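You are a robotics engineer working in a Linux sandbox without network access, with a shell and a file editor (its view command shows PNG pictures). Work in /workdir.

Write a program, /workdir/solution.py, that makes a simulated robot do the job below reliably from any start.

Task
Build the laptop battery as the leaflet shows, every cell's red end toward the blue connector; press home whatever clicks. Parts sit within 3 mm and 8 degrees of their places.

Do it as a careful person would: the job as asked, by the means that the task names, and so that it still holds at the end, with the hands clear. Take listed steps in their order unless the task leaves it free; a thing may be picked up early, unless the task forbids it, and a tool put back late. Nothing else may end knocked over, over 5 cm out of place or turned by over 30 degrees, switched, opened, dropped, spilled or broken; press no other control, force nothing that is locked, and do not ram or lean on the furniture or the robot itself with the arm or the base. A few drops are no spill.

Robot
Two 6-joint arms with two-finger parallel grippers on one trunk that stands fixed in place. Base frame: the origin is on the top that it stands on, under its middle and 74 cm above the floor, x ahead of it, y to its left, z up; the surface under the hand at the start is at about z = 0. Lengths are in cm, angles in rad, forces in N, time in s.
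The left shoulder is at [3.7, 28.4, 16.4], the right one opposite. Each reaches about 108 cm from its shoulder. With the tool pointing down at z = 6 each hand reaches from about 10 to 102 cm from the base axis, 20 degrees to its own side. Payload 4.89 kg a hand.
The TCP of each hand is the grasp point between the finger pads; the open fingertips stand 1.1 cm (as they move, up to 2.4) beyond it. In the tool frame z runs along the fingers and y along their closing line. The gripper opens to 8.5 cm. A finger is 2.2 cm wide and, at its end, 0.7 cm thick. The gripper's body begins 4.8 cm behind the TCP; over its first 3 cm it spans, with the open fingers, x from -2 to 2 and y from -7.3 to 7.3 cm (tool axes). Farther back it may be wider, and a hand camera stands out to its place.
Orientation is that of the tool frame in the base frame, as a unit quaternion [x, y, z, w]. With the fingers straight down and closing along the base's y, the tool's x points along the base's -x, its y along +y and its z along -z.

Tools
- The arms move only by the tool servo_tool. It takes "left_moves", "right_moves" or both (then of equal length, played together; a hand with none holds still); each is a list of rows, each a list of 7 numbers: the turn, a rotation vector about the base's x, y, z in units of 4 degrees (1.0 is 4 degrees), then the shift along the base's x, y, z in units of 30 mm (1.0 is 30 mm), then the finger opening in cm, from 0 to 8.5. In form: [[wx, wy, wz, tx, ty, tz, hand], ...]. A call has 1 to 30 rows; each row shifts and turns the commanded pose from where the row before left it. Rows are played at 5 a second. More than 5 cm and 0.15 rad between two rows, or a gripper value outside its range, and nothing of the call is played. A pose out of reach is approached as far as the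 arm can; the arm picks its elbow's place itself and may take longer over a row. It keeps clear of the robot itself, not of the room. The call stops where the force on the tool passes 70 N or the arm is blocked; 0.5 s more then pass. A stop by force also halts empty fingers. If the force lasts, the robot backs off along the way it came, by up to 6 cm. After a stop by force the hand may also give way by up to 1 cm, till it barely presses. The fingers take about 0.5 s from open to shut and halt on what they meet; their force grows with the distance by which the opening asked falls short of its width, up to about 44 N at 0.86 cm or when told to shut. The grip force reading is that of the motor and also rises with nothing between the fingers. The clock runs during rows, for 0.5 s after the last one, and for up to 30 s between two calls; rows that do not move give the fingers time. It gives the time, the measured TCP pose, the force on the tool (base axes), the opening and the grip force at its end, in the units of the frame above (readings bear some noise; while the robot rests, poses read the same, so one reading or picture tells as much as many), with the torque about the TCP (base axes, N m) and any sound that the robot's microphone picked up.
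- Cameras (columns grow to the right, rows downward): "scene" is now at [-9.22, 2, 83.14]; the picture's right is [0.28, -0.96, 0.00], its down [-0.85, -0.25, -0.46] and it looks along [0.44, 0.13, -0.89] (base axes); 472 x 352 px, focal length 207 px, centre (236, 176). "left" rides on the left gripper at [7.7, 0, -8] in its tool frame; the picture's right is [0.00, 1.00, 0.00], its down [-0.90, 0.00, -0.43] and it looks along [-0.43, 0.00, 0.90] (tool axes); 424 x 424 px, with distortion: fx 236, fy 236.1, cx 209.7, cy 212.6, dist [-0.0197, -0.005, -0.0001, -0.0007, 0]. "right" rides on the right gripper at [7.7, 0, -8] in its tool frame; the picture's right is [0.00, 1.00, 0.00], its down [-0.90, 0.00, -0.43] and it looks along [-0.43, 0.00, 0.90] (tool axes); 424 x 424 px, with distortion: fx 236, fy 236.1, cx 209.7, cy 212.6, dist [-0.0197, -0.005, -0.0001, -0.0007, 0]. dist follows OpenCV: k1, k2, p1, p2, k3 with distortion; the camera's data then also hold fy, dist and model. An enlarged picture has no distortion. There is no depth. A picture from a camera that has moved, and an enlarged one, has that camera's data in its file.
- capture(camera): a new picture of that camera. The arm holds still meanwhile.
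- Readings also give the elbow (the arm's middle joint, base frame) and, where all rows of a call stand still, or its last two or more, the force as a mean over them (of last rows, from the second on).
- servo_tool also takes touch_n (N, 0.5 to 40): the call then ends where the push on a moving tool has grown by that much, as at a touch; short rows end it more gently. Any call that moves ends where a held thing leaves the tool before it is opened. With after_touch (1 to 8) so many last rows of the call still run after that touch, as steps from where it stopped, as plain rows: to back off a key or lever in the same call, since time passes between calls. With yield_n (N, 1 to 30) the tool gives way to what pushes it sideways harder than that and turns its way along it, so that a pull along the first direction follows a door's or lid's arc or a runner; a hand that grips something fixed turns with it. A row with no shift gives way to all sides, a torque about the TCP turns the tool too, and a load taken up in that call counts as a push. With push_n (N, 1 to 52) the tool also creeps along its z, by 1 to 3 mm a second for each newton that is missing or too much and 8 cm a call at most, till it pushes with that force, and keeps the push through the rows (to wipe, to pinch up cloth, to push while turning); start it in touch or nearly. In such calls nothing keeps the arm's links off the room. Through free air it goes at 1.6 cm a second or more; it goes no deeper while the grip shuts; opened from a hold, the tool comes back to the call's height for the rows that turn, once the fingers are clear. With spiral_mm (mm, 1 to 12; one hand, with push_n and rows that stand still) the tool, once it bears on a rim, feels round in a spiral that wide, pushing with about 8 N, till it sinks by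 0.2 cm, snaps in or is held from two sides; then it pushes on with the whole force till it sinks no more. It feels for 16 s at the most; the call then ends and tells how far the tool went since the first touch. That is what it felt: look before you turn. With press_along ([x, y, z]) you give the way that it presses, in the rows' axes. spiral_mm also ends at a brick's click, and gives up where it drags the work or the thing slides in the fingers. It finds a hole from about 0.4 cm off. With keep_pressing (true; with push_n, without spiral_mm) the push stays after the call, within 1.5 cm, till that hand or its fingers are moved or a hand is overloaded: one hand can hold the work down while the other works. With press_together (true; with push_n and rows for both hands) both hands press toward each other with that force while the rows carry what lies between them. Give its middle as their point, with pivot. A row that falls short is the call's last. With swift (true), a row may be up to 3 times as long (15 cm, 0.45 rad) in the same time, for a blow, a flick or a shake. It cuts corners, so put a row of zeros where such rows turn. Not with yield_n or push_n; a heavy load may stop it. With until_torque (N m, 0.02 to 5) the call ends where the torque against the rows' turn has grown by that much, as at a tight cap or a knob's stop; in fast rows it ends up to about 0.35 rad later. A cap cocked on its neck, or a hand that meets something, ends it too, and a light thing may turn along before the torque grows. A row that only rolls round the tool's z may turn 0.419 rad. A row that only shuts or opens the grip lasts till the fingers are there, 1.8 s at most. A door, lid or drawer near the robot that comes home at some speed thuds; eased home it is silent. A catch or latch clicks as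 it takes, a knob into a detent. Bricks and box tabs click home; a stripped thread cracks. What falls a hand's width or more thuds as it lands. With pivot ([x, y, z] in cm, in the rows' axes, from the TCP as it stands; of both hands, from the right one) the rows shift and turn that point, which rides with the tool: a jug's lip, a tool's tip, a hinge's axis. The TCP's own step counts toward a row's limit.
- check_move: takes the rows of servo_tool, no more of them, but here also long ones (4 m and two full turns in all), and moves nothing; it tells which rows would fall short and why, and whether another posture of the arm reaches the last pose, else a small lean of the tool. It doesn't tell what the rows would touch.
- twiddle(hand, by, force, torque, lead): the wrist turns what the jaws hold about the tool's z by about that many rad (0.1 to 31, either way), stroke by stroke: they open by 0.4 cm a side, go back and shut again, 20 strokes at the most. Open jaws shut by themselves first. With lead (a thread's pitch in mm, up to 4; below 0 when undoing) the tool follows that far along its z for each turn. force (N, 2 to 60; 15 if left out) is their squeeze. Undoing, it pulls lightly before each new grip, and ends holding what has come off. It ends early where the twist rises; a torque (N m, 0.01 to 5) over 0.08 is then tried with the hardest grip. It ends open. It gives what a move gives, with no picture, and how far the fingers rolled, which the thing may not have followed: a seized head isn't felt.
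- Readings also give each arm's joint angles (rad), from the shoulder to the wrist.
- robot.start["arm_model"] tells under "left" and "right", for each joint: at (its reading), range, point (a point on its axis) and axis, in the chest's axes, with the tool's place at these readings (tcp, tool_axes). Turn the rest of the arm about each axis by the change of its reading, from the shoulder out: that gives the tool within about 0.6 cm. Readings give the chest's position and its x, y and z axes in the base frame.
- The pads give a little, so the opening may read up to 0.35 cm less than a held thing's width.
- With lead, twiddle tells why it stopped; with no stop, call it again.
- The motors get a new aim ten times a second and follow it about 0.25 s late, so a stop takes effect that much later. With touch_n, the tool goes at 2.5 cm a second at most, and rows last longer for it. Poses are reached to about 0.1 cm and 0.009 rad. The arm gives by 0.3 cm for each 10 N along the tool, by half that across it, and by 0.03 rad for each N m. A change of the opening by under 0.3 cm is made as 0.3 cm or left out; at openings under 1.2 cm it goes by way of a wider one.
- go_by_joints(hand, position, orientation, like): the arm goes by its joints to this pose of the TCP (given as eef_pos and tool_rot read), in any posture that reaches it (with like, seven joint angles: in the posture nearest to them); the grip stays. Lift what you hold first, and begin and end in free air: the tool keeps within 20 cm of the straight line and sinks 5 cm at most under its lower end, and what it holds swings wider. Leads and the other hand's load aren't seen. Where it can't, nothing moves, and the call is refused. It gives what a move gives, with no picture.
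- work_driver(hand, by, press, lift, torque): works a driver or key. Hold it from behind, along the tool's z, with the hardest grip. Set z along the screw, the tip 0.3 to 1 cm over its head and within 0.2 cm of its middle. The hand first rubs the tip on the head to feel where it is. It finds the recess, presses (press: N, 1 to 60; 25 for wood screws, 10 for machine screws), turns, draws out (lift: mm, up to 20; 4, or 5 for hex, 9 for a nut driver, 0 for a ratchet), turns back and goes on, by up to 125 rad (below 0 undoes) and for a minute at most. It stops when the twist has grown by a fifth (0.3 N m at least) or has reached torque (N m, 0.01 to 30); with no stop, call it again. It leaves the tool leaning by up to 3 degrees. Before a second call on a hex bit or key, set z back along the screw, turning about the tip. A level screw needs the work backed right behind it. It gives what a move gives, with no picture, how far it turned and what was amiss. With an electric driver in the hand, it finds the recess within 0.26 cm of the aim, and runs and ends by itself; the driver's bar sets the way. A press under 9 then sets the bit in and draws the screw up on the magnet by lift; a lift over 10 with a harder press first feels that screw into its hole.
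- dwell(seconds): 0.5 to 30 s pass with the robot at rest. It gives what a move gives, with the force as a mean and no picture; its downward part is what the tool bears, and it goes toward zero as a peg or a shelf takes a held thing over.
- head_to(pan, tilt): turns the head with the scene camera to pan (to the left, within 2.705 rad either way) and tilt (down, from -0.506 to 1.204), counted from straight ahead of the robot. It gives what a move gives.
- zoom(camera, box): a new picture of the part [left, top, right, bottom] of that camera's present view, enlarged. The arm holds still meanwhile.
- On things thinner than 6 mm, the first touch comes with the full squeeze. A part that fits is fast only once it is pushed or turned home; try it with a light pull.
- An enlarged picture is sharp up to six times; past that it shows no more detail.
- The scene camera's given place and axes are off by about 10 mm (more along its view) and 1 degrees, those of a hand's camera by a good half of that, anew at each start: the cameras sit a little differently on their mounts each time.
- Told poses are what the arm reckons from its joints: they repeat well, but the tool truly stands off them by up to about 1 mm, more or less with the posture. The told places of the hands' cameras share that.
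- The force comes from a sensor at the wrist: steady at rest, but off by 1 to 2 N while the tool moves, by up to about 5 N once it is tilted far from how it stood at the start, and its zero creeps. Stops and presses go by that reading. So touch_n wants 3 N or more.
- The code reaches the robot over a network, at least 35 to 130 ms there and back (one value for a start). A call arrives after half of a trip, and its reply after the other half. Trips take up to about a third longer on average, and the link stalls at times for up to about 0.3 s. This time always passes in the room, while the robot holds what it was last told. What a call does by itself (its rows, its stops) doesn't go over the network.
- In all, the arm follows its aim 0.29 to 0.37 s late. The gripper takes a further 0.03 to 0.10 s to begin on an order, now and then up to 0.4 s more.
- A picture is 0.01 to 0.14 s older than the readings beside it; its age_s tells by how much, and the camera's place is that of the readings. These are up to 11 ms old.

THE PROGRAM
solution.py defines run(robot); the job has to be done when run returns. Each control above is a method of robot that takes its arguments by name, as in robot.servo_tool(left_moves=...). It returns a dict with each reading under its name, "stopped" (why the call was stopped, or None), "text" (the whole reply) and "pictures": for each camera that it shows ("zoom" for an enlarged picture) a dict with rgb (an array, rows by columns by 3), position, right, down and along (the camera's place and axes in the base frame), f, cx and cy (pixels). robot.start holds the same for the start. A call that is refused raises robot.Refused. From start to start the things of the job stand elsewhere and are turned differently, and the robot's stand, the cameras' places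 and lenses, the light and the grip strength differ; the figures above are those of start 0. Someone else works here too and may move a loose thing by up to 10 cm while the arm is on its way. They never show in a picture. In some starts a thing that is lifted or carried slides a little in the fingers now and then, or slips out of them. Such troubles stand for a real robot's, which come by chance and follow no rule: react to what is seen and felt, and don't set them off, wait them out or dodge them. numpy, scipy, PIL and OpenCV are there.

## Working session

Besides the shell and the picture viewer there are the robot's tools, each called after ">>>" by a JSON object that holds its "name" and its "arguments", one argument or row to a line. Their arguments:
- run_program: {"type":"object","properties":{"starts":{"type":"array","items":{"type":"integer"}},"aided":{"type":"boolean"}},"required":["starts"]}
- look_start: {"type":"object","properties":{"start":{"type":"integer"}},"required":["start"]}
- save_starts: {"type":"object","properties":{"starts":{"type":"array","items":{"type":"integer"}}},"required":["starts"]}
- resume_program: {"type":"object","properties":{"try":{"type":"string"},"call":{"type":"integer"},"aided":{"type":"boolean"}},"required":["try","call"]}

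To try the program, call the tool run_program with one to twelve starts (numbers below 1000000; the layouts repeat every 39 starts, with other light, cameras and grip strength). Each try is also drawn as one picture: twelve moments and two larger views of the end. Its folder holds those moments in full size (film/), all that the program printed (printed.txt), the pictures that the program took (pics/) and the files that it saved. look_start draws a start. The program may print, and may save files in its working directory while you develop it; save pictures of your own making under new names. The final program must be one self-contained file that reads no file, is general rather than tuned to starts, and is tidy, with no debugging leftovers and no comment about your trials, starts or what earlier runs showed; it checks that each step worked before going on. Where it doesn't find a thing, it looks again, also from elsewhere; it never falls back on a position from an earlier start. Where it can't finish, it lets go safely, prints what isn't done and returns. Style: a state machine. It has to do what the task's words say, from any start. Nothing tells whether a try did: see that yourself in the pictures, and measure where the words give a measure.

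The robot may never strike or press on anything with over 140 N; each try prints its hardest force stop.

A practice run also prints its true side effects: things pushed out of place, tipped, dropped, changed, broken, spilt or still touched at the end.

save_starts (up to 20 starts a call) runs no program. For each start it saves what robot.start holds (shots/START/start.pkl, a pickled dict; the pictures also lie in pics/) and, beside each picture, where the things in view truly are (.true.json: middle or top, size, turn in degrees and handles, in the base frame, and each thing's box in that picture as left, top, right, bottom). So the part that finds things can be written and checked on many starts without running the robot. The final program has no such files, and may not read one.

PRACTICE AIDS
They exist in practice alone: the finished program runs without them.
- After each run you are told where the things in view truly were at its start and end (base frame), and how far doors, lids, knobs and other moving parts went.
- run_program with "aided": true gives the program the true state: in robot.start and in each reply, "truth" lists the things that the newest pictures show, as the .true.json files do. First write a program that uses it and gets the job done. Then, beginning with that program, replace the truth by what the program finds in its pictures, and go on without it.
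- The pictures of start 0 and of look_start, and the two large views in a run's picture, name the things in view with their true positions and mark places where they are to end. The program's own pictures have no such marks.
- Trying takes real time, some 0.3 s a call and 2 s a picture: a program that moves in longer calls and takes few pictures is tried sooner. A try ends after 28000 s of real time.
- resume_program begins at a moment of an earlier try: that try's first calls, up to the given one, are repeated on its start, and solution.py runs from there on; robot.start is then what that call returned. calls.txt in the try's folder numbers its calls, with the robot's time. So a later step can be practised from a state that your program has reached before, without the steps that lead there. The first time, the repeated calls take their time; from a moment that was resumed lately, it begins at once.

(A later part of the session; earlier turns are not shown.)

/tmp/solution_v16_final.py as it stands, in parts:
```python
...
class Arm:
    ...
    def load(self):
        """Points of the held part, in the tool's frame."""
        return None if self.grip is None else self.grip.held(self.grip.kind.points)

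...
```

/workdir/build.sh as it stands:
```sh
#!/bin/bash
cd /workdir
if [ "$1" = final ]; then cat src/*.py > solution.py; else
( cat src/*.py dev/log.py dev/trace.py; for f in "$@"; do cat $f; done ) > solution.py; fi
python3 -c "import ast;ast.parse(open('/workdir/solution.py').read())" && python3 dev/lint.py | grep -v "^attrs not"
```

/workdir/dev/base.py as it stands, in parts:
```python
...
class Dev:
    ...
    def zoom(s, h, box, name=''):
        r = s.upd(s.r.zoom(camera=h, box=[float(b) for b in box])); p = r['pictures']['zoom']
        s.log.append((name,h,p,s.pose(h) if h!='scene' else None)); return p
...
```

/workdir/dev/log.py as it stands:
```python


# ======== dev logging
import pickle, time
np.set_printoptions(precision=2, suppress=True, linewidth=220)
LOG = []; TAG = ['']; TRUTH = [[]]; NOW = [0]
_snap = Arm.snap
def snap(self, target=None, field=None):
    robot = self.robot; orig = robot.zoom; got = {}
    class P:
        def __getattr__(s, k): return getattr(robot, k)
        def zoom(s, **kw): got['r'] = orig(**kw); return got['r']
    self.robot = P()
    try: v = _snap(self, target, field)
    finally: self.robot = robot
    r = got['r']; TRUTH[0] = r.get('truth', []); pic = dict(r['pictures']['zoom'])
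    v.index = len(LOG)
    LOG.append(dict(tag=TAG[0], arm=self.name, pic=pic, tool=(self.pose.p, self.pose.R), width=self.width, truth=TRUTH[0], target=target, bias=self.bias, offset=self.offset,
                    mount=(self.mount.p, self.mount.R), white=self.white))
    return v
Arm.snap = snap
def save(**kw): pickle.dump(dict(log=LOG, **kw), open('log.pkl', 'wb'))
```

```bash
cd /workdir && grep -n "^class Slab" -A125 src/e_parts.py
```

```text
195:class Slab(Kind):
196-    """A thin part that goes in on edge; its bottom tapers."""
197-
198-    TAPER = vec(0.11, 0.11, 0.18)
199-    passing_shifts = (0,)   # where along it one hand may hold it out to the other
200-
201-    def ends(self, pose):
202-        """Frames in the middles of both ends of its upper face, with x outward, y toward its top and z out of the face."""
203-        thin, long = np.eye(3)[np.argsort(self.size)[[0, 2]]]
204-        face = thin * np.sign(thin @ pose.R[2])
205-        return [pose @ Pose((end + face) * self.size / 2, np.column_stack([end, UP, face])) for end in (long, -long)]
206-
207-    def uprightness(self, end, view):
208-        """How much better one of its ends fits a view as it is than upside down."""
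209-        half, (cut, _, rise) = self.size[2] / 2, self.TAPER
210-        outline = np.array([(-0.5, half), (0, half), (0, rise - half), (-cut, -half), (-0.5, -half)])
211-        return outline_merit(view, end, outline) - outline_merit(view, end, outline * (1, -1))
212-
213-    def righting_grips(self, pose):
214-        """If it lies flat: grips across its top and bottom edges, from which the other hand can take it."""
215-        down = -pose.R[2]
216-        if max(abs(down[2]), abs(down[np.argmax(self.size)])) > 0.35:
217-            return []
218-        return self.holds(pose, "pass", 3, square_to(UP, down), down, self.boundary(down) + 0.1, (0,), self.passing_shifts)
219-
220-
221-class Plate(Slab):
222-    name, size, tint = "contact plate", vec(0.12, 4.6, 1.8), "bright"
223-    leans, slacks, entry, caught, press_points, leeway = (0, 12, -12), (1.0, 0.6), 1.2, 0.55, (), 60
224-    slide, play, passing_shifts, DOMES = 0.17, (0.55, 0.3), (0, 0.4, -0.4), 1.1
225-
226-    def solid(self, pose):
227-        return Solid(pose, (0.25, 4.6, 1.8))
228-
229-    def extent(self, direction):
230-        return max(super().extent(direction), 0.125)
231-
232-    def domes(self, side):
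233-        return [np.vstack([ring((side * x, y, 0), r, Y, UP, 16) for x, r in ((0.06, 0.44), (0.125, 0.22))])
234-                for y in (-self.DOMES, self.DOMES)]
235-
236-    def outlines(self, view, pose):
237-        facing = unit(pose.local(view.camera.p))
238-        pieces = []
239-        if pose.R[2, 2] > 0.7 and facing[2] > 0.3:
240-            pieces.append((corners(self.size * (1, 1, 0), (0, 0, 0.9)), "bright", 1))
241-        if abs(facing[0]) > 0.22:
242-            pieces += [(dome, "gold", 1) for dome in self.domes(np.sign(facing[0]))] + [(corners(self.size), "bright", 0)]
243-        return pieces
244-
245-    def dome_pairs(self, view, z, slack):
246-        domes = [middle for middle, area, _ in view.blobs(view.tint("gold") > 0.3, z) if 0.05 < area < 1.0]
247-        return [(a, b) for i, a in enumerate(domes) for b in domes[:i] if abs(np.linalg.norm(a - b) - 2 * self.DOMES) < slack]
248-
249-    def spot(self, view, bench):
250-        for a, b in self.dome_pairs(view, bench.top + 0.8, 0.33):
251-            yield Pose((a + b) / 2, axes(square_to(view.camera.p - a, unit(a - b)), UP))
252-        for _, _, outline in view.blobs(view.tint("pale") > 1.8, bench.top + 1.8):
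253-            middle, length, width, heading = rectangle(outline)
254-            if abs(length - self.size[1]) < 0.5 and width < 0.45 and bench.over_shell(middle):
255-                yield flat_pose(middle - 0.9 * UP, heading - 90)
256-
257-    def sides(self, pose):
258-        front = bearing(pose.R[:, 0] * np.sign(pose.R[2, 0] + 0.3) + 1e-3 * pose.R[:, 2])
259-        return front - 35, front + 35
260-
261-    def candidates(self, pose, views, bench):
262-        if bench.over_shell(pose.p):
263-            standing, support = fit(STANDING_PLATE, flat_pose(pose.p, bearing(pose.R[:, 1]) - 90), views, vec(0.6, 0.6, 0.6, 8, 0.1, 10), pose.R)
264-            yield standing, support - 0.25
265-        else:
266-            yield self.measure(pose, views, 0.4)
267-        domes = self.locate_domes(pose, views)
268-        if domes is None:
269-            return
270-        along = unit(domes[1] - domes[0])
271-        for tip in range(-75, 91, 15):
272-            start = Pose(domes.mean(axis=0), axes(np.cross(along, UP), square_to(UP, along)) @ turn(Y, tip))
273-            start = start.shifted(-0.09 * np.sign(start.local(views[-1].camera.p)[0]) * start.R[:, 0])
274-            if start.p[2] - self.extent(start.R[2]) > bench.ground(start.p) - 0.35:
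275-                yield fit(self, start, views, vec(0.1, 0.1, 0.1, 2, 8, 2), start.R, 0.2)
276-
277-    def locate_domes(self, pose, views):
278-        """Where the pair of domes nearest to pose is, by the views that agree best about it; or None."""
279-        sightings = [[(view, np.array(pair)) for pair in self.dome_pairs(view, pose.p[2], 0.6)] for view in views]
280-        found = []
281-        for these, those in combinations(sightings, 2):
282-            for (view_a, a), (view_b, b) in product(these, those):
283-                b = b if (a[1] - a[0]) @ (b[1] - b[0]) > 0 else b[::-1]
284-                domes, gaps = triangulate(view_a, view_a.project(a), view_b, view_b.project(b))
285-                off, misfit = np.linalg.norm(domes.mean(axis=0) - pose.p), abs(np.linalg.norm(domes[1] - domes[0]) - 2 * self.DOMES)
286-                if gaps.max() < 0.3 and misfit < 0.3 and off < 4:
287-                    found.append((off + 3 * (gaps.max() + misfit), domes))
288-        return min(found, key=lambda result: result[0], default=(0, None))[1]
289-
290-    def named(self, pose, views):
291-        pose = top_up(pose)
292-        return pose if pose.local(views[-1].camera.p)[0] > 0 else pose @ spin(UP, 180)
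293-
294-
295-class StandingPlate(Plate):
296-    """A plate as it shows in the shell, which its faces mirror: its top and, end-on, what of its end is over the rim."""
297-
298-    def outlines(self, view, pose):
299-        facing = unit(pose.local(view.camera.p))[1]
300-        top = corners(self.size * (1, 1, 0), (0, 0, 0.9))
301-        end = corners((self.size[0], 0, 1.0), (0, np.sign(facing) * self.size[1] / 2, 0.4))
302-        return [(piece, "bright", 1) for piece in ((top, end) if abs(facing) > 0.55 else (top,))]
303-
304-    def measure(self, pose, views, reach=0.2):
305-        starts = [pose @ Pose((shift, 0, 0), turn(Y, lean)) for shift in (0, 0.18, -0.18) for lean in (0, 9, -9)]
306-        pose, support = max((fit(self, start, views, vec(0.2, 0.05, 0.05, 0.5, 10, 3), pose.R, reach) for start in starts),
307-                            key=lambda result: result[1])
308-        top = pose([(0, y, 0.9) for y in np.linspace(-2.1, 2.1, 30)])
309-        pale = [(view.saturation < 0.3) & (view.value > 0.5 * np.percentile(view.value, 85)) for view in views]
310-        return pose, support * np.mean([view.sample(mask.astype(float), view.project(top)) for view, mask in zip(views, pale)])
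311-
312-
313-class Cell(Kind):
314-    name, size, tint = "cell", vec(6.5, 1.8, 1.8), "cell"
315-    depth, leans, shifts, twins, entry, caught, field = 1.2, (0, 10, -10), (0, 0.4, -0.4), (0,), 2.1, 1.3, 10.0
316-    free = vec(0.8, 0.8, 0.6, 8, 8, 12)
317-    ROLLS = (0, 15, -15, 28, -28)
318-
319-    def solid(self, pose):
320-        return Solid(pose, self.size, cylinder=True)
```

```bash
cd /workdir && sed -n '85,100p;160,192p' runs/079_start457/trace.txt | cut -c1-200; sed -n 580,612p runs/079_start457/trace.txt | cut -c1-160; cat dev/sheet.py; cat dev/off.py; grep -l "FINAL [0-3] contact plate .* 1[78][0-9]$\|FINAL 12 .* 1[78][0-9]$" runs/0[4-7]*/trace.txt
```

```text
   !! stopped in row 7 (right hand): the held thing left the tool; the commanded pose is now the measured one t=319.7 [ 24.33 -11.81   8.02]
insert: the part slipped out of the fingers
[recover] t=320 call=251 
   feel (20,) free left [-0.01 -0.    0.02] F [ 0.7  0.6 -0.4] w 0.6 
[examine] t=324 call=254 contact plate [ 9.4  -0.25]
   shell v58 [29.9   5.55  1.12] y-90.07 d[-0.    0.01] [29.9, 5.5, 2.2]
   recognise act plate v[60, 61, 62] #125 sup 0.37 [ 22.95 -14.91   1.98] y93.5 t24.2 R2[ 0.41 -0.03  0.91] T[22.9, -15.0, 1.9] y93 t158
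[miss] t=341 call=269 
The contact plate is not where it was expected.
[search] t=341 call=269 contact plate [ 9.4  -0.25]
   take_in v63 {}
   NEW v63 contact plate [ 22.94 -14.9    1.92] T[22.9, -15.0, 1.9] y93 t158
[examine] t=345 call=272 contact plate [ 9.4  -0.25]
   recognise act plate v[64, 65, 66] #140 sup 0.44 [ 22.93 -14.94   2.02] y92.2 t21.8 R2[0.37 0.01 0.93] T[22.9, -15.0, 1.9] y93 t158
[miss] t=356 call=283 
The contact plate is not where it was expected.
   take_in v120 {'plate': 1, ' fuse': -2, 'ector': -1, 'clamp': -2}
   take_in v121 {'plate': 1, ' fuse': -2, 'ector': -1, 'clamp': -2}
   take_in v122 {'plate': 1, ' fuse': -2, 'ector': -1, 'clamp': -2}
   take_in v123 {'plate': 1, ' fuse': -2, 'ector': -1, 'clamp': -2}
   take_in v124 {'plate': 1, ' fuse': -2, 'ector': -1, 'clamp': -2}
   take_in v125 {'plate': 1, ' fuse': -2, 'ector': -1, 'clamp': -2}
[search] t=437 call=404 contact plate [ 9.4  -0.25]
   take_in v126 {' fuse': -2, 'ector': -1, 'clamp': -2}
   NEW v126 contact plate [ 22.92 -14.87   1.92] T[22.9, -15.0, 1.9] y93 t158
[examine] t=442 call=409 contact plate [ 9.4  -0.25]
   recognise act plate v[127, 128, 129] #207 sup 0.50 [ 22.94 -14.96   1.97] y92.5 t21.8 R2[ 0.37 -0.    0.93] T[22.9, -15.0, 1.9] y93 t158
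   take_in v127 {' fuse': -2, 'ector': -1, 'clamp': -2}
   recognise rmal fuse v[127, 128, 129] #210 sup 0.13 [ 22.01 -15.36   0.82] y114.7 t180.0 R2[-0.  0. -1.] T[40.4, -25.1, 1.4] y-171 t90
   recognise rmal fuse v[127, 128, 129] #212 sup 0.21 [ 24.3  -15.41   1.71] y110.6 t21.6 R2[-0.32 -0.19  0.93] T[40.4, -25.1, 1.4] y-171 t90
   plan right fit cost 1.0 open 5.60 roll 68 z[-0.01  0.17 -0.99] 3.2s
[pick] t=462 call=422 
   #213 act plate v[130] sup 0.85 [ 22.91 -14.93   1.97] y92.4 t21.7 d[-0.03  0.03  0.  ] w[-0.1 -0.  -0.2] T[22.9, -15.0, 1.9] y93 t158
   take w 4.56 (4.60) F [-0.9  1.2  1.3]
[insert] t=481 call=431 
   #215 act plate v[131] sup 0.81 [29.57 -3.81  4.67] y89.9 t0.2 d[ 0.01 -0.    0.  ] w[-0.   0.3  0.1] T[29.6, -3.9, 4.5] y90 t180
   #216 act plate v[131] sup 0.81 [29.57 -3.81  4.66] y89.9 t0.3 d[ 0.01 -0.    0.01] w[-0.   0.4  0.1] T[29.6, -3.9, 4.5] y90 t180
   HOLD act plate truth-expected (tool axes) [ 0.06 -0.    0.17] tilt 180; taken [-0.01  0.03 -0.02]
   feel (5,) free left [0.   0.   0.02] F [0.3 0.5 0.1] w 4.56  in shell [-0.01  0.01  1.31] turn [ 0.14 -0.16  0.08]
   feel (4,) touch left [0.   0.02 0.99] F [-0.1  0.7  0.9] w 4.56  in shell [-0.03  0.01  0.72] turn [ 0.14 -0.16  0.08]
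   TILT 3 0 -> 180 off 0.04 y 90.0 insert contact plate call 440 tool [ 8.92 -0.3   3.7 ] F [0.8 0.9 1.1] 
   feel (4,) touch left [0.04 0.   0.27] F [0.8 0.9 1.1] w 4.56  in shell [-0.01 -0.04  0.  ] turn [ 0.14 -0.16  0.08]
   feel (4,) free left [-0.12  0.04  0.01] F [-2.3  0.4  1.5] w 4.56  in shell [0.07 0.   0.05] turn [-0.15  0.17  0.06]
[press] t=503 call=445 
   heights [] snapped False
[check] t=503 call=445 
   shell v132 [29.9   5.52  1.12] y-90.07 d[0.03 0.  ] [29.9, 5.5, 2.2]
   #219 act plate v[134] sup 0.80 [29.68 -3.95  2.22] y89.9 t0.0 d[-0.06 -0.04 -0.  ] w[ 0.   0.  -0.1] T[29.7, -4.0, 2.1] y90 t180
[inspect_plate] t=513 call=456 
[examine] t=1520 call=1316 upper shell [ 0.05 -0.07]
   recognise per shell v[279, 280] #821 sup 0.83 [39.5   5.54  1.95] y-90.0 t0.0 R2[ 0. -0.  1.] 
   take_in v279 {'ector': -1}
   plan right fit cost 0.0 open 7.00 roll 48 z[-0. -0. -1.] 0.9s
[pick] t=1524 call=1323 
   #822 per shell v[281] sup 0.84 [39.51  5.56  1.95] y-90.0 t0.0 d[ 0.01  0.02 -0.  ] w[-0. -0. -0.] 
   take w 5.60 (5.60) F [0.2 1.1 1.7]
[insert] t=1537 call=1330 
   #848 per shell v[282] sup 0.90 [29.73  5.58  6.02] y-90.1 t0.5 d[ 0.01 -0.02  0.06] w[-0.   0.2  0.3] T[29.8, 5.5, 5.9] y-90 t0
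   #849 per shell v[282] sup 0.93 [29.74  5.59  5.98] y-90.1 t0.4 d[-0.   -0.02  0.1 ] w[-0.   0.2  0.3] T[29.8, 5.5, 5.9] y-90 t0
   HOLD per shell truth-expected (tool axes) [ 0.05 -0.06  0.17] tilt 0; taken [-0.04  0.02 -0.01]
   feel (5,) free left [0.02 0.03 0.04] F [ 0.1  1.4 -0.2] w 5.6  in shell [-0.03  0.01  2.04] turn [-0.    0.32  0.16]
   feel (8,) touch left [0.09 0.06 1.38] F [-0.7  0.7  2.5] w 5.6  in shell [-0.07  0.07  0.96] turn [0.32 0.65 0.32]
   TILT B 0 -> 3 off 0.06 y -90.0 insert upper shell call 1340 tool [ 0.03 -0.02  4.59] F [0.5 0.6 1.8] 
   feel (8,) touch left [0.1  0.03 1.48] F [0.5 0.6 1.8] w 5.6  in shell [-0.03  0.07  1.06] turn [ 0.08 -0.57 -0.17]
   TILT B 3 -> 0 off -0.04 y -90.0 insert upper shell call 1341 tool [ 0.07 -0.13  4.57] F [-0.6  1.4  0. ] 
   TILT 3 180 -> 177 off 0.21 y 90.0 insert upper shell call 1345 tool [0.05 0.   3.71] F [-0.4  1.5  2.2] 
   feel (8,) touch left [0.02 0.01 0.6 ] F [-0.4  1.5  2.2] w 5.6  in shell [0.   0.06 0.18] turn [-0.24  0.24 -0.08]
[press] t=1566 call=1349 
   feel (5,) touch left [-0.03 -0.02  0.79] F [-0.7  1.1  2. ] w 0.0 
   !! heard: snap t=1573.7 [29.66  5.57  6.11]
   TILT 3 177 -> 180 off 0.21 y 90.0 press upper shell call 1356 tool [ 0.05 -0.12  4.98] F [-1.5 -3.2 21.4] SNAP
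   push snaps 1 F [-0.7  0.6  1.2] dz -0.02
   feel (5,) touch left [-0.05  0.02  0.66] F [0.2 1.5 1.4] w 0.0 
   feel (5,) touch left [0.03 0.   0.67] F [-0.5  0.2  2. ] w 0.0 
   feel (5,) touch left [-0.03  0.    0.66] F [-0.8  2.   1.7] w 0.0 
   heights [-0.04 -0.03 -0.04] snapped True
[check] t=1594 call=1368 
[leave] t=1594 call=1368 
The battery is built.
   under the cover: [0, 1, 2, 3, 4, 5, 6, 7, 8, 9, 10, 11, 12, 13, 16] before (array([-0.01, -0.06, -0.05]), 0.0, 0) after (array([-0.01,  0.04, -0.05]), 0.0, 0
   FINAL 0 contact plate [-0.12  0.05  0.  ] 0.0 0
   FINAL 1 contact plate [-0.08  0.05  0.  ] 0.0 0
import sys,cv2,glob,numpy as np
def sheet(ims, cols=3, scale=1.0, out='/tmp/m.png', gamma=1.0, names=None):
    ims=[cv2.resize(i,None,fx=scale,fy=scale,interpolation=cv2.INTER_CUBIC if scale>1 else cv2.INTER_AREA) for i in ims]
    H=max(i.shape[0] for i in ims); W=max(i.shape[1] for i in ims)
    rows=(len(ims)+cols-1)//cols
    m=np.zeros((rows*H,cols*W,3),np.uint8)
    for k,i in enumerate(ims):
        if gamma!=1: i=(255*(i/255.)**gamma).astype(np.uint8)
        i=np.ascontiguousarray(i)
        if names: cv2.putText(i,str(names[k]),(3,14),0,0.5,(0,255,255),1)
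        m[k//cols*H:k//cols*H+i.shape[0],k%cols*W:k%cols*W+i.shape[1]]=i
    cv2.imwrite(out,m)
if __name__=='__main__':
    import argparse
    a=argparse.ArgumentParser(); a.add_argument('f',nargs='+'); a.add_argument('-c',type=int,default=3); a.add_argument('-s',type=float,default=1); a.add_argument('-g',type=float,default=1); a.add_argument('-o',default='/tmp/m.png'); a.add_argument('-r',action='store_true')
    a=a.parse_args()
    ims=[cv2.imread(f) for f in a.f]
    if a.r: ims=[i[::-1,::-1] for i in ims]
    sheet(ims,a.c,a.s,a.o,a.g,[f.split('/')[-1][:-4] for f in a.f])
"""offline helpers: load logs as Views"""
import sys,pickle,glob
sys.path.insert(0,'/workdir/dev')
from sheet import sheet
for f in sorted(glob.glob('/workdir/src/*.py')): exec(compile(open(f).read(),f,'exec'))
np.set_printoptions(precision=2,suppress=True,linewidth=220)
class FakeArm:
    def __init__(s,name): s.name=name; s.mount=Pose((0,0,0)); s.white=None; s.offset=np.zeros(3)
class Lazy:
    def __init__(s,D,arms): s.D,s.arms,s.c=D,arms,{}
    def __len__(s): return len(s.D['log'])
    def __getitem__(s,i):
        if isinstance(i,slice): return [s[j] for j in range(*i.indices(len(s)))]
        if i not in s.c:
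            if len(s.c)>60: s.c.pop(next(iter(s.c)))
            l=s.D['log'][i]; a=s.arms[l['arm']]; a.pose=Pose(*l['tool']); a.width=l['width']; a.white=l['white']; a.offset=l.get('offset',np.zeros(3))
            v=View(l['pic'],a); v.tool=a.pose; v.tag=l['tag']; v.truth=l['truth']; v.target=l['target']; v.raw=l['pic']['rgb']; v.index=i; s.c[i]=v
        return s.c[i]
    def tagged(s,tag,arm=None): return [i for i,l in enumerate(s.D['log']) if l['tag']==tag and arm in(None,l['arm'])]
def load(run):
    D=pickle.load(open(f'/workdir/runs/{run}/log.pkl','rb')); arms={n:FakeArm(n) for n in('left','right')}
    for l in D['log']: arms[l['arm']].mount=Pose(*l['mount'])
    return D,arms,Lazy(D,arms)
def draw(v,kind=None,pose=None,img=None,col=(0,255,255)):
    if img is None: img=np.ascontiguousarray(v.raw[:,:,::-1])
    if kind is not None:
        for pts,t,s in kind.outlines(v,pose):
            h=cv2.convexHull((v.project(pose(pts))*16).astype(np.int32)); cv2.polylines(img,[h],True,col,1,cv2.LINE_AA,4)
    return img
def show(ims,cols=4,scale=0.8,names=None,gamma=1): sheet([i[::-1,::-1] for i in ims],cols,scale,names=names,gamma=gamma)
runs/079_start457/trace.txt
```

```bash
cd /workdir && ./build.sh final && rm -rf /tmp/src_v17 && cp -r src /tmp/src_v17 && cp solution.py /tmp/solution_v17_final.py && wc -l solution.py && grep -n "truth\|pickle\|open(\|imwrite\|imread\|TODO\|debug" solution.py; sed -n 1,40p solution.py; md5sum solution.py
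```

```text
unused globals []
attrs never used []
lines 2701 longest 145
2701 solution.py
"""Builds the laptop battery of the leaflet.  Lengths are in cm, forces in N, angles in degrees unless said."""
from functools import lru_cache
from itertools import chain, combinations, islice, product

import cv2
import numpy as np
from scipy.ndimage import gaussian_filter1d, map_coordinates
from scipy.optimize import least_squares
from scipy.spatial import ConvexHull
from scipy.spatial.transform import Rotation

# ---------------------------------------------------------------- geometry

X, Y, UP = np.eye(3)
DOWN = np.diag([-1.0, 1.0, -1.0])


def vec(*values):
    return np.array(values, float)


def unit(v):
    return v / np.linalg.norm(v)


def turn(axis, degrees):
    return Rotation.from_rotvec(unit(np.asarray(axis, float)) * np.radians(degrees)).as_matrix()


def rotvec(matrix):
    return Rotation.from_matrix(matrix).as_rotvec()


def angle_between(a, b):
    return np.degrees(np.arccos(np.clip(unit(a) @ unit(b), -1, 1)))


def bearing(v):
    return np.degrees(np.arctan2(v[1], v[0]))

40dee2095050d5998b169f56d6197c4c  solution.py
```

>>> {"name": "run_program", "arguments": {
  "starts": [353,356,359,362,365,368,371,374,377,380,383,386]
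}}

```text
start 353: the program ran to its end; ended at 1375 s after 1136 calls; force stops 0; side effects: none; picture: runs/080_start353/film.png
truly, at the start (base frame, cm): green battery cell middle [40.7, 31.7, 1.9], turned -36.0 degrees; green battery cell middle [47.0, 7.2, 0.9], turned 92.0 degrees; connector block middle [41.7, -13.7, 1.6], turned 141.0 degrees; thermal fuse middle [45.0, -27.5, 0.7], turned 96.0 degrees; upper battery shell middle [38.2, 1.3, 1.8], turned -90.0 degrees; battery leaflet middle [57.6, 2.5, 13.3], turned -88.0 degrees; lower battery shell middle [29.8, 5.5, 2.2], turned -90.0 degrees; orange cloth middle [28.8, -53.1, 1.7], its own corners [[26.4, -49.2, 0.1], [21.1, -56.9, 0.3], [31.8, -61.6, 0.1], [39.6, -44.0, 0.1]], 29% lying open; grey job board middle [30.3, 5.5, 1.0], turned -90.0 degrees
truly, at the end (base frame, cm): green battery cell middle [28.5, 13.3, 2.1], turned -90.0 degrees; green battery cell middle [30.7, 6.5, 2.1], turned -90.0 degrees; connector block middle [30.5, -5.3, 2.5], turned -90.0 degrees; upper battery shell middle [29.8, 5.6, 2.8], turned -90.0 degrees
The connector is not where it was expected.
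The battery is built.

start 356: the program ran to its end; ended at 1353 s after 1127 calls; force stops 0; side effects: none; picture: runs/080_start356/film.png
truly, at the start (base frame, cm): green battery cell middle [45.5, 42.9, 1.9], turned -26.0 degrees; green battery cell middle [40.6, 32.2, 1.9], turned 122.0 degrees; cell clamp middle [36.5, -7.5, 2.0], turned -82.0 degrees; cell clamp middle [36.5, -12.7, 2.0], turned -100.0 degrees; cell clamp middle [36.5, -17.9, 2.0], turned -86.0 degrees; connector block middle [47.1, -9.2, 1.6], turned 118.0 degrees; thermal fuse middle [47.5, -20.2, 1.4], turned -1.0 degrees; upper battery shell middle [44.5, 10.5, 1.8], turned -90.0 degrees; battery leaflet middle [61.2, 3.4, 13.3], turned -91.0 degrees
truly, at the end (base frame, cm): green battery cell middle [33.6, 4.6, 2.1], turned -90.0 degrees; green battery cell middle [35.7, 11.4, 2.1], turned -90.0 degrees; connector block middle [35.5, -0.3, 2.5], turned -90.0 degrees; upper battery shell middle [34.9, 10.6, 2.8], turned -90.0 degrees
pick: the part slipped out of the fingers
set_aside: the part slipped out of the fingers
The protection board is not where it was expected.
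The cell clamp is not where it was expected.
The battery is built.

start 359: the program ran to its end; ended at 1284 s after 980 calls; force stops 0; side effects: none; picture: runs/080_start359/film.png
truly, at the start (base frame, cm): contact plate middle [28.3, -7.0, 1.9], turned -90.0 degrees; contact plate middle [28.3, -10.8, 1.9], turned -90.0 degrees; contact plate middle [28.3, -14.6, 1.9], turned -90.0 degrees; contact plate middle [28.3, -18.4, 1.9], turned -90.0 degrees; green battery cell middle [41.5, 37.9, 1.9], turned -73.0 degrees; green battery cell middle [36.1, 43.9, 2.0], turned 117.0 degrees; green battery cell middle [47.5, 37.8, 1.9], turned -55.0 degrees; green battery cell middle [44.0, 30.2, 1.9], turned 128.0 degrees; cell clamp middle [36.5, -7.5, 2.0], turned -82.0 degrees; cell clamp middle [36.5, -12.7, 2.0], turned -100.0 degrees; cell clamp middle [36.5, -17.9, 2.0], turned -86.0 degrees; connector block middle [47.4, -10.1, 1.6], turned 37.0 degrees; thermal fuse middle [48.0, -21.8, 1.4], turned -49.0 degrees; upper battery shell middle [44.5, 10.5, 1.8], turned -90.0 degrees; battery leaflet middle [62.1, 8.4, 13.3], turned -89.0 degrees; lower battery shell middle [34.8, 10.5, 2.2], turned -90.0 degrees
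truly, at the end (base frame, cm): green battery cell middle [35.8, 4.6, 2.1], turned -90.0 degrees; green battery cell middle [33.5, 4.6, 2.1], turned -90.0 degrees; green battery cell middle [33.5, 18.3, 2.1], turned -90.0 degrees; green battery cell middle [35.8, 11.4, 2.1], turned -90.0 degrees; connector block middle [35.5, -0.3, 2.5], turned 90.0 degrees; upper battery shell middle [34.9, 10.6, 2.8], turned -90.0 degrees
The battery is built.

start 362: the program ran to its end; ended at 1338 s after 1062 calls; force stops 0; side effects: none; picture: runs/080_start362/film.png
truly, at the start (base frame, cm): green battery cell middle [42.7, 38.3, 1.9], turned 94.0 degrees; green battery cell middle [33.6, 40.9, 1.9], turned -82.0 degrees; green battery cell middle [28.1, 27.4, 1.9], turned 95.0 degrees; green battery cell middle [40.4, 28.4, 1.9], turned -164.0 degrees; protection board middle [21.8, 10.5, 2.0], turned -90.0 degrees; cell clamp middle [31.5, -17.9, 2.0], turned -86.0 degrees; connector block middle [41.1, -9.0, 1.6], turned 83.0 degrees; thermal fuse middle [39.9, -20.3, 1.4], turned 126.0 degrees; upper battery shell middle [39.5, 10.5, 1.8], turned -90.0 degrees; battery leaflet middle [57.5, 4.3, 13.3], turned -88.0 degrees; lower battery shell middle [29.8, 10.5, 2.2], turned -90.0 degrees; grey job board middle [30.3, 10.5, 1.0], turned -90.0 degrees
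truly, at the end (base frame, cm): green battery cell middle [28.5, 11.6, 2.1], turned -90.0 degrees; green battery cell middle [30.7, 11.6, 2.1], turned -90.0 degrees; connector block middle [30.4, -0.3, 2.5], turned 90.0 degrees; upper battery shell middle [29.8, 10.6, 2.8], turned -90.0 degrees
The thermal fuse is not where it was expected.
The cell clamp is not where it was expected.
The cell clamp is not where it was expected.
The battery is built.

start 365: the program ran to its end; ended at 1643 s after 1357 calls; force stops 0; side effects: none; picture: runs/080_start365/film.png
truly, at the start (base frame, cm): contact plate middle [28.3, 3.0, 1.9], turned -90.0 degrees; contact plate middle [28.3, -0.8, 1.9], turned -90.0 degrees; contact plate middle [28.3, -4.6, 1.9], turned -90.0 degrees; contact plate middle [28.3, -8.4, 1.9], turned -90.0 degrees; green battery cell middle [33.3, 52.2, 1.9], turned 14.0 degrees; green battery cell middle [46.4, 42.8, 1.9], turned 108.0 degrees; green battery cell middle [23.5, 57.4, 0.9], turned 24.0 degrees; green battery cell middle [33.2, 38.7, 1.9], turned -90.0 degrees; green battery cell middle [42.5, 63.9, 0.9], turned -178.0 degrees; green battery cell middle [38.6, 38.7, 1.9], turned -90.0 degrees; protection board middle [26.8, 20.5, 2.0], turned -90.0 degrees; cell clamp middle [36.5, 2.5, 2.0], turned -82.0 degrees; cell clamp middle [36.5, -2.7, 2.0], turned -100.0 degrees; cell clamp middle [36.5, -7.9, 2.0], turned -86.0 degrees; connector block middle [44.4, 2.6, 1.6], turned 37.0 degrees; thermal fuse middle [48.2, -6.7, 1.4], turned 103.0 degrees
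truly, at the end (base frame, cm): green battery cell middle [35.7, 14.6, 2.1], turned -90.0 degrees; green battery cell middle [33.5, 14.6, 2.1], turned -90.0 degrees; green battery cell middle [33.5, 28.2, 2.1], turned -90.0 degrees; green battery cell middle [35.7, 28.3, 2.1], turned -90.0 degrees; green battery cell middle [33.6, 21.4, 2.1], turned -90.0 degrees; green battery cell middle [35.8, 21.4, 2.1], turned -90.0 degrees; protection board middle [37.2, 21.5, 2.1], turned -90.0 degrees; connector block middle [35.5, 9.7, 2.5], turned -90.0 degrees; upper battery shell middle [34.9, 20.6, 2.8], turned -90.0 degrees
pick: the cell seems to have moved
insert: the part slipped out of the fingers
The cell is not where it was expected.
pick: the part slipped out of the fingers
insert: the part slipped out of the fingers
The cell clamp is not where it was expected.
pick: the fingers met something on the way to the cell clamp
insert: the part slipped out of the fingers
The cell clamp is not where it was expected.
The cell clamp is not home.
The battery is built.

start 368: the program ran to its end; ended at 1383 s after 1132 calls; force stops 0; side effects: none; picture: runs/080_start368/film.png
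truly, at the start (base frame, cm): green battery cell middle [42.9, 32.1, 1.9], turned -1.0 degrees; green battery cell middle [34.4, 40.2, 1.7], turned -114.0 degrees; green battery cell middle [40.7, 26.4, 1.9], turned 132.0 degrees; connector block middle [44.8, 7.1, 1.1], turned 1.0 degrees; thermal fuse middle [49.7, -23.5, 0.4], turned 98.0 degrees; upper battery shell middle [39.5, 5.5, 1.8], turned -90.0 degrees; battery leaflet middle [57.3, 2.0, 13.3], turned -90.0 degrees; lower battery shell middle [29.8, 5.5, 2.2], turned -90.0 degrees; grey job board middle [30.3, 5.5, 1.0], turned -90.0 degrees; orange cloth middle [28.8, -53.1, 1.7], its own corners [[26.4, -49.2, 0.1], [21.1, -56.9, 0.3], [31.8, -61.6, 0.1], [39.6, -44.0, 0.1]], 29% lying open
truly, at the end (base frame, cm): green battery cell middle [28.6, 13.3, 2.1], turned -90.0 degrees; green battery cell middle [28.5, -0.4, 2.1], turned -90.0 degrees; green battery cell middle [30.8, 6.4, 2.1], turned -90.0 degrees; connector block middle [30.5, -5.3, 2.5], turned 90.0 degrees; upper battery shell middle [29.9, 5.6, 2.8], turned -90.0 degrees
insert: the part slipped out of the fingers
The cell clamp is not where it was expected.
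The cell clamp is not where it was expected.
The battery is built.

start 371: the program ran to its end; ended at 1215 s after 973 calls; force stops 0; side effects: none; picture: runs/080_start371/film.png
truly, at the start (base frame, cm): green battery cell middle [19.4, 29.3, 1.9], turned 169.0 degrees; green battery cell middle [17.2, -2.8, 1.9], turned -68.0 degrees; green battery cell middle [23.2, 36.6, 2.0], turned -119.0 degrees; green battery cell middle [40.0, 25.6, 1.9], turned -113.0 degrees; green battery cell middle [27.0, 20.2, 1.9], turned 177.0 degrees; green battery cell middle [33.6, 23.7, 1.9], turned -90.0 degrees; protection board middle [21.8, 5.5, 2.0], turned -90.0 degrees; connector block middle [36.5, -11.7, 1.6], turned 146.0 degrees; thermal fuse middle [42.6, -32.8, 0.4], turned -28.0 degrees; upper battery shell middle [39.5, 5.5, 1.8], turned -90.0 degrees; battery leaflet middle [56.8, 7.0, 13.3], turned -87.0 degrees; lower battery shell middle [29.8, 5.5, 2.2], turned -90.0 degrees; grey job board middle [30.3, 5.5, 1.0], turned -90.0 degrees
truly, at the end (base frame, cm): green battery cell middle [30.6, -0.4, 2.1], turned -90.0 degrees; green battery cell middle [30.6, 6.4, 2.1], turned -90.0 degrees; connector block middle [30.4, -5.3, 2.5], turned -90.0 degrees; upper battery shell middle [29.8, 5.6, 2.8], turned -90.0 degrees
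pick: the cell seems to have moved
pick: the cell seems to have moved
The protection board is not where it was expected.
The cell clamp is not where it was expected.
The battery is built.

start 374: the program ran to its end; ended at 1188 s after 960 calls; force stops 0; side effects: none; picture: runs/080_start374/film.png
truly, at the start (base frame, cm): green battery cell middle [44.2, 36.2, 1.9], turned -109.0 degrees; green battery cell middle [28.0, 28.8, 1.9], turned -33.0 degrees; green battery cell middle [44.2, 26.2, 1.9], turned -131.0 degrees; green battery cell middle [51.3, 34.8, 0.9], turned 93.0 degrees; green battery cell middle [38.6, 28.7, 1.9], turned -90.0 degrees; cell clamp middle [36.5, -7.5, 2.0], turned -82.0 degrees; cell clamp middle [36.5, -12.7, 2.0], turned -100.0 degrees; cell clamp middle [36.5, -17.9, 2.0], turned -86.0 degrees; connector block middle [49.5, -10.6, 1.2], turned -3.0 degrees; thermal fuse middle [48.4, -21.6, 1.4], turned -20.0 degrees; upper battery shell middle [44.6, 8.9, 1.8], turned 79.0 degrees; battery leaflet middle [62.5, 11.7, 13.3], turned -89.0 degrees; lower battery shell middle [34.8, 10.5, 2.2], turned -90.0 degrees; grey job board middle [35.3, 10.5, 1.0], turned -90.0 degrees
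truly, at the end (base frame, cm): green battery cell middle [33.6, 18.4, 2.1], turned -90.0 degrees; green battery cell middle [35.8, 4.6, 2.1], turned -90.0 degrees; green battery cell middle [35.8, 18.4, 2.1], turned -90.0 degrees; green battery cell middle [33.5, 4.6, 2.1], turned -90.0 degrees; green battery cell middle [35.7, 11.5, 2.1], turned -90.0 degrees; connector block middle [35.5, -0.3, 2.5], turned -90.0 degrees; upper battery shell middle [34.9, 10.6, 2.8], turned -90.0 degrees
The battery is built.

start 377: the program ran to its end; ended at 1252 s after 999 calls; force stops 0; side effects: none; picture: runs/080_start377/film.png
truly, at the start (base frame, cm): green battery cell middle [31.0, 36.3, 1.9], turned 48.0 degrees; green battery cell middle [53.1, 36.6, 0.9], turned 115.0 degrees; green battery cell middle [34.4, 27.3, 2.1], turned -97.0 degrees; connector block middle [41.7, -11.6, 1.6], turned 112.0 degrees; upper battery shell middle [39.5, 5.5, 1.8], turned -90.0 degrees; battery leaflet middle [56.5, 3.5, 13.3], turned -87.0 degrees; lower battery shell middle [29.8, 5.5, 2.2], turned -90.0 degrees; grey job board middle [30.3, 5.5, 1.0], turned -90.0 degrees
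truly, at the end (base frame, cm): green battery cell middle [28.5, 6.5, 2.1], turned -90.0 degrees; green battery cell middle [28.6, -0.4, 2.1], turned -90.0 degrees; green battery cell middle [30.7, -0.6, 2.1], turned -90.0 degrees; connector block middle [30.5, -5.4, 2.5], turned -90.0 degrees; upper battery shell middle [29.9, 5.5, 2.8], turned -90.0 degrees
insert: the part slipped out of the fingers
The battery is built.

start 380: the program ran to its end; ended at 1219 s after 957 calls; force stops 0; side effects: none; picture: runs/080_start380/film.png
truly, at the start (base frame, cm): green battery cell middle [47.8, 41.2, 1.9], turned -78.0 degrees; green battery cell middle [42.3, 36.5, 1.9], turned 95.0 degrees; green battery cell middle [31.7, 43.6, 1.9], turned -151.0 degrees; green battery cell middle [33.3, 29.8, 1.9], turned 96.0 degrees; green battery cell middle [22.7, 34.7, 1.9], turned 81.0 degrees; green battery cell middle [43.7, 25.6, 1.9], turned -179.0 degrees; protection board middle [26.8, 10.5, 2.0], turned -90.0 degrees; cell clamp middle [36.5, -7.5, 2.0], turned -82.0 degrees; cell clamp middle [36.5, -12.7, 2.0], turned -100.0 degrees; cell clamp middle [36.5, -17.9, 2.0], turned -86.0 degrees; connector block middle [44.3, -9.5, 2.1], turned -78.0 degrees; thermal fuse middle [55.8, -15.5, 0.4], turned 37.0 degrees; upper battery shell middle [45.8, 6.0, 1.8], turned 96.0 degrees; battery leaflet middle [61.3, 10.5, 13.3], turned -90.0 degrees
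truly, at the end (base frame, cm): green battery cell middle [33.6, 4.6, 2.1], turned -90.0 degrees; green battery cell middle [35.8, 4.5, 2.1], turned -90.0 degrees; green battery cell middle [35.7, 18.4, 2.1], turned -90.0 degrees; connector block middle [35.5, -0.3, 2.5], turned -90.0 degrees; upper battery shell middle [34.8, 10.6, 2.8], turned -90.0 degrees
insert: the part slipped out of the fingers
The cell is not where it was expected.
The cell clamp is not where it was expected.
The battery is built.

start 383: the program ran to its end; ended at 1364 s after 1052 calls; force stops 0; side effects: none; picture: runs/080_start383/film.png
truly, at the start (base frame, cm): green battery cell middle [43.5, 36.9, 1.9], turned 107.0 degrees; green battery cell middle [41.1, 25.3, 1.9], turned 44.0 degrees; cell clamp middle [36.5, -12.5, 2.0], turned -82.0 degrees; cell clamp middle [36.5, -17.7, 2.0], turned -100.0 degrees; thermal fuse middle [55.7, -27.3, 0.4], turned 94.0 degrees; upper battery shell middle [43.6, 8.4, 1.8], turned 83.0 degrees; battery leaflet middle [60.8, 3.5, 13.3], turned -92.0 degrees; lower battery shell middle [34.8, 5.5, 2.2], turned -90.0 degrees; grey job board middle [35.3, 5.5, 1.0], turned -90.0 degrees; orange cloth middle [33.8, -53.1, 1.7], its own corners [[31.4, -49.2, 0.1], [26.1, -56.9, 0.3], [36.8, -61.6, 0.1], [44.6, -44.0, 0.1]], 29% lying open
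truly, at the end (base frame, cm): green battery cell middle [33.5, 6.5, 2.1], turned -90.0 degrees; green battery cell middle [35.8, -0.4, 2.1], turned -90.0 degrees; cell clamp middle [34.7, 11.4, 3.2], turned -90.0 degrees; cell clamp middle [34.7, 4.5, 3.2], turned -90.0 degrees; connector block middle [35.5, -5.3, 2.5], turned -90.0 degrees; upper battery shell middle [34.9, 5.6, 2.8], turned -90.0 degrees
pick: the cell seems to have moved
The cell is not where it was expected.
The cell clamp is not where it was expected.
The cell clamp is not where it was expected.
The cell clamp is not where it was expected.
The battery is built.

start 386: the program ran to its end; ended at 1330 s after 1000 calls; force stops 0; side effects: none; picture: runs/080_start386/film.png
truly, at the start (base frame, cm): green battery cell middle [33.7, 32.9, 2.0], turned 85.0 degrees; green battery cell middle [39.8, 26.4, 1.9], turned 26.0 degrees; green battery cell middle [41.1, 33.7, 1.9], turned 117.0 degrees; green battery cell middle [33.6, 23.7, 1.9], turned -90.0 degrees; cell clamp middle [31.5, -12.5, 2.0], turned -82.0 degrees; cell clamp middle [31.5, -17.7, 2.0], turned -100.0 degrees; cell clamp middle [31.5, -22.9, 2.0], turned -86.0 degrees; connector block middle [40.3, -9.8, 1.6], turned 57.0 degrees; thermal fuse middle [38.9, -29.7, 0.7], turned 164.0 degrees; upper battery shell middle [39.5, 5.5, 1.8], turned -90.0 degrees; battery leaflet middle [56.4, -0.6, 13.3], turned -88.0 degrees; lower battery shell middle [29.8, 5.5, 2.2], turned -90.0 degrees; grey job board middle [30.3, 5.5, 1.0], turned -90.0 degrees; orange cloth middle [28.8, -53.1, 1.7], its own corners [[26.4, -49.2, 0.1], [21.1, -56.9, 0.3], [31.8, -61.6, 0.1], [39.6, -44.0, 0.1]],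 29% lying open
truly, at the end (base frame, cm): green battery cell middle [28.5, 13.4, 2.1], turned -90.0 degrees; green battery cell middle [30.8, -0.3, 2.1], turned -90.0 degrees; green battery cell middle [28.5, 6.5, 2.1], turned -90.0 degrees; green battery cell middle [30.7, 13.3, 2.1], turned -90.0 degrees; connector block middle [30.5, -5.3, 2.5], turned -90.0 degrees; upper battery shell middle [29.9, 5.5, 2.8], turned -90.0 degrees
The battery is built.
```

```bash
cd /workdir; cat dev/raw.py; ls runs/080_start365; ls runs/080_start365/pics | wc -l; ls runs/080_start365/pics | tail -32 | xargs; cat "runs/080_start365/pics/$(ls runs/080_start365/pics | grep json | tail -1)"; df -h /workdir | tail -1
```

```text
"""views from the pictures of a run of the final program"""
exec(open('/workdir/dev/off.py').read())
import json
def raw(run,n,arm,width=8.5):
    j=json.load(open(f'/workdir/runs/{run}/pics/{n:03d}_zoom.json')); pic={k:np.array(v) if isinstance(v,list) else v for k,v in j.items()}
    pic['rgb']=cv2.imread(f'/workdir/runs/{run}/pics/{n:03d}_zoom.png')[:,:,::-1].copy()
    arm.pose=Pose(pic['position'],np.column_stack([pic[k] for k in('right','down','along')]))@CAMERA.inverse(); arm.width=width
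    v=View(pic,arm); v.raw=pic['rgb']; return v
def numbers(run): return sorted(int(f.split('/')[-1].split('_')[0]) for f in glob.glob(f'/workdir/runs/{run}/pics/*zoom.json'))
calls.txt
film
film.png
pics
printed.txt
solution.py
474
850_zoom.json 850_zoom.png 853_zoom.json 853_zoom.png 856_zoom.json 856_zoom.png 923_zoom.json 923_zoom.png 928_zoom.json 928_zoom.png 931_zoom.json 931_zoom.png 939_zoom.json 939_zoom.png 961_zoom.json 961_zoom.png 965_zoom.json 965_zoom.png 968_zoom.json 968_zoom.png 977_zoom.json 977_zoom.png 986_zoom.json 986_zoom.png 989_zoom.json 989_zoom.png 992_zoom.json 992_zoom.png 995_zoom.json 995_zoom.png 998_zoom.json 998_zoom.png
{"position": [25.98, -0.31, 17.51], "right": [-0.26, 0.9656, -0.0026], "down": [0.8914, 0.2411, 0.384], "along": [0.3714, 0.0975, -0.9233], "f": 810.9, "cx": 208.2, "cy": 56.2, "age_s": 0.05}/dev/vda        252G   24G   59G  29% /
```

```bash
cd /workdir && cat > dev/verify.py <<'E'
import sys,glob,json,cv2,numpy as np
def pics(r):
    ns=sorted(int(f.split('/')[-1].split('_')[0]) for f in glob.glob(r+'/pics/*zoom.json'))
    return [(json.load(open('%s/pics/%03d_zoom.json'%(r,n))),cv2.imread('%s/pics/%03d_zoom.png'%(r,n))) for n in ns[-11:]]
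def hit(j,z):
    d=np.array(j['along'])+(212-j['cx'])/j['f']*np.array(j['right'])+(212-j['cy'])/j['f']*np.array(j['down']); p=np.array(j['position'])
    return p+d*(z-p[2])/d[2]
strips=[];plates=[]
for r in sorted(glob.glob('runs/%s_*'%sys.argv[1])):
    P=pics(r); c=(hit(P[0][0],2)+hit(P[1][0],2))/2; S=27
    u,v=np.meshgrid(np.arange(-13*S,13*S)/S,np.arange(-3.4*S,3.4*S)/S)
    W=np.stack([c[0]-v,c[1]-u,np.full(u.shape,2.8)],-1); out=np.zeros(u.shape+(3,),np.uint8)
    for k in (0,1,6):
        j,im=P[k]; d=W-j['position']; z=d@j['along']
        x=(j['cx']+j['f']*(d@j['right'])/z).astype('f'); y=(j['cy']+j['f']*(d@j['down'])/z).astype('f')
        m=(x>1)&(x<im.shape[1]-2)&(y>1)&(y<im.shape[0]-2)
        if k==6: m&=abs(u)<5
        out[m]=cv2.remap(im,x,y,cv2.INTER_CUBIC)[m]
    out=(255*(out/255.)**0.75).astype(np.uint8); cv2.putText(out,r[-3:],(2,14),0,0.5,(0,0,255),1); strips.append(out)
    p=np.hstack([cv2.resize(P[k][1][::-1,::-1][:,70:354],(160,239),interpolation=cv2.INTER_AREA) for k in (2,3,4,5)]); p=(255*(p/255.)**0.75).astype(np.uint8)
    cv2.putText(p,r[-3:],(2,14),0,0.5,(0,255,255),1); plates.append(np.pad(p,((2,2),(6,6),(0,0))))
for L,n in((strips,'a'),(plates,'b')):
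    if len(L)%2: L.append(L[0]*0)
    cv2.imwrite('/tmp/%s.png'%n,np.vstack([np.hstack(L[i:i+2]) for i in range(0,len(L),2)]))
E
python3 dev/verify.py 080
```

```text
(no output)
```

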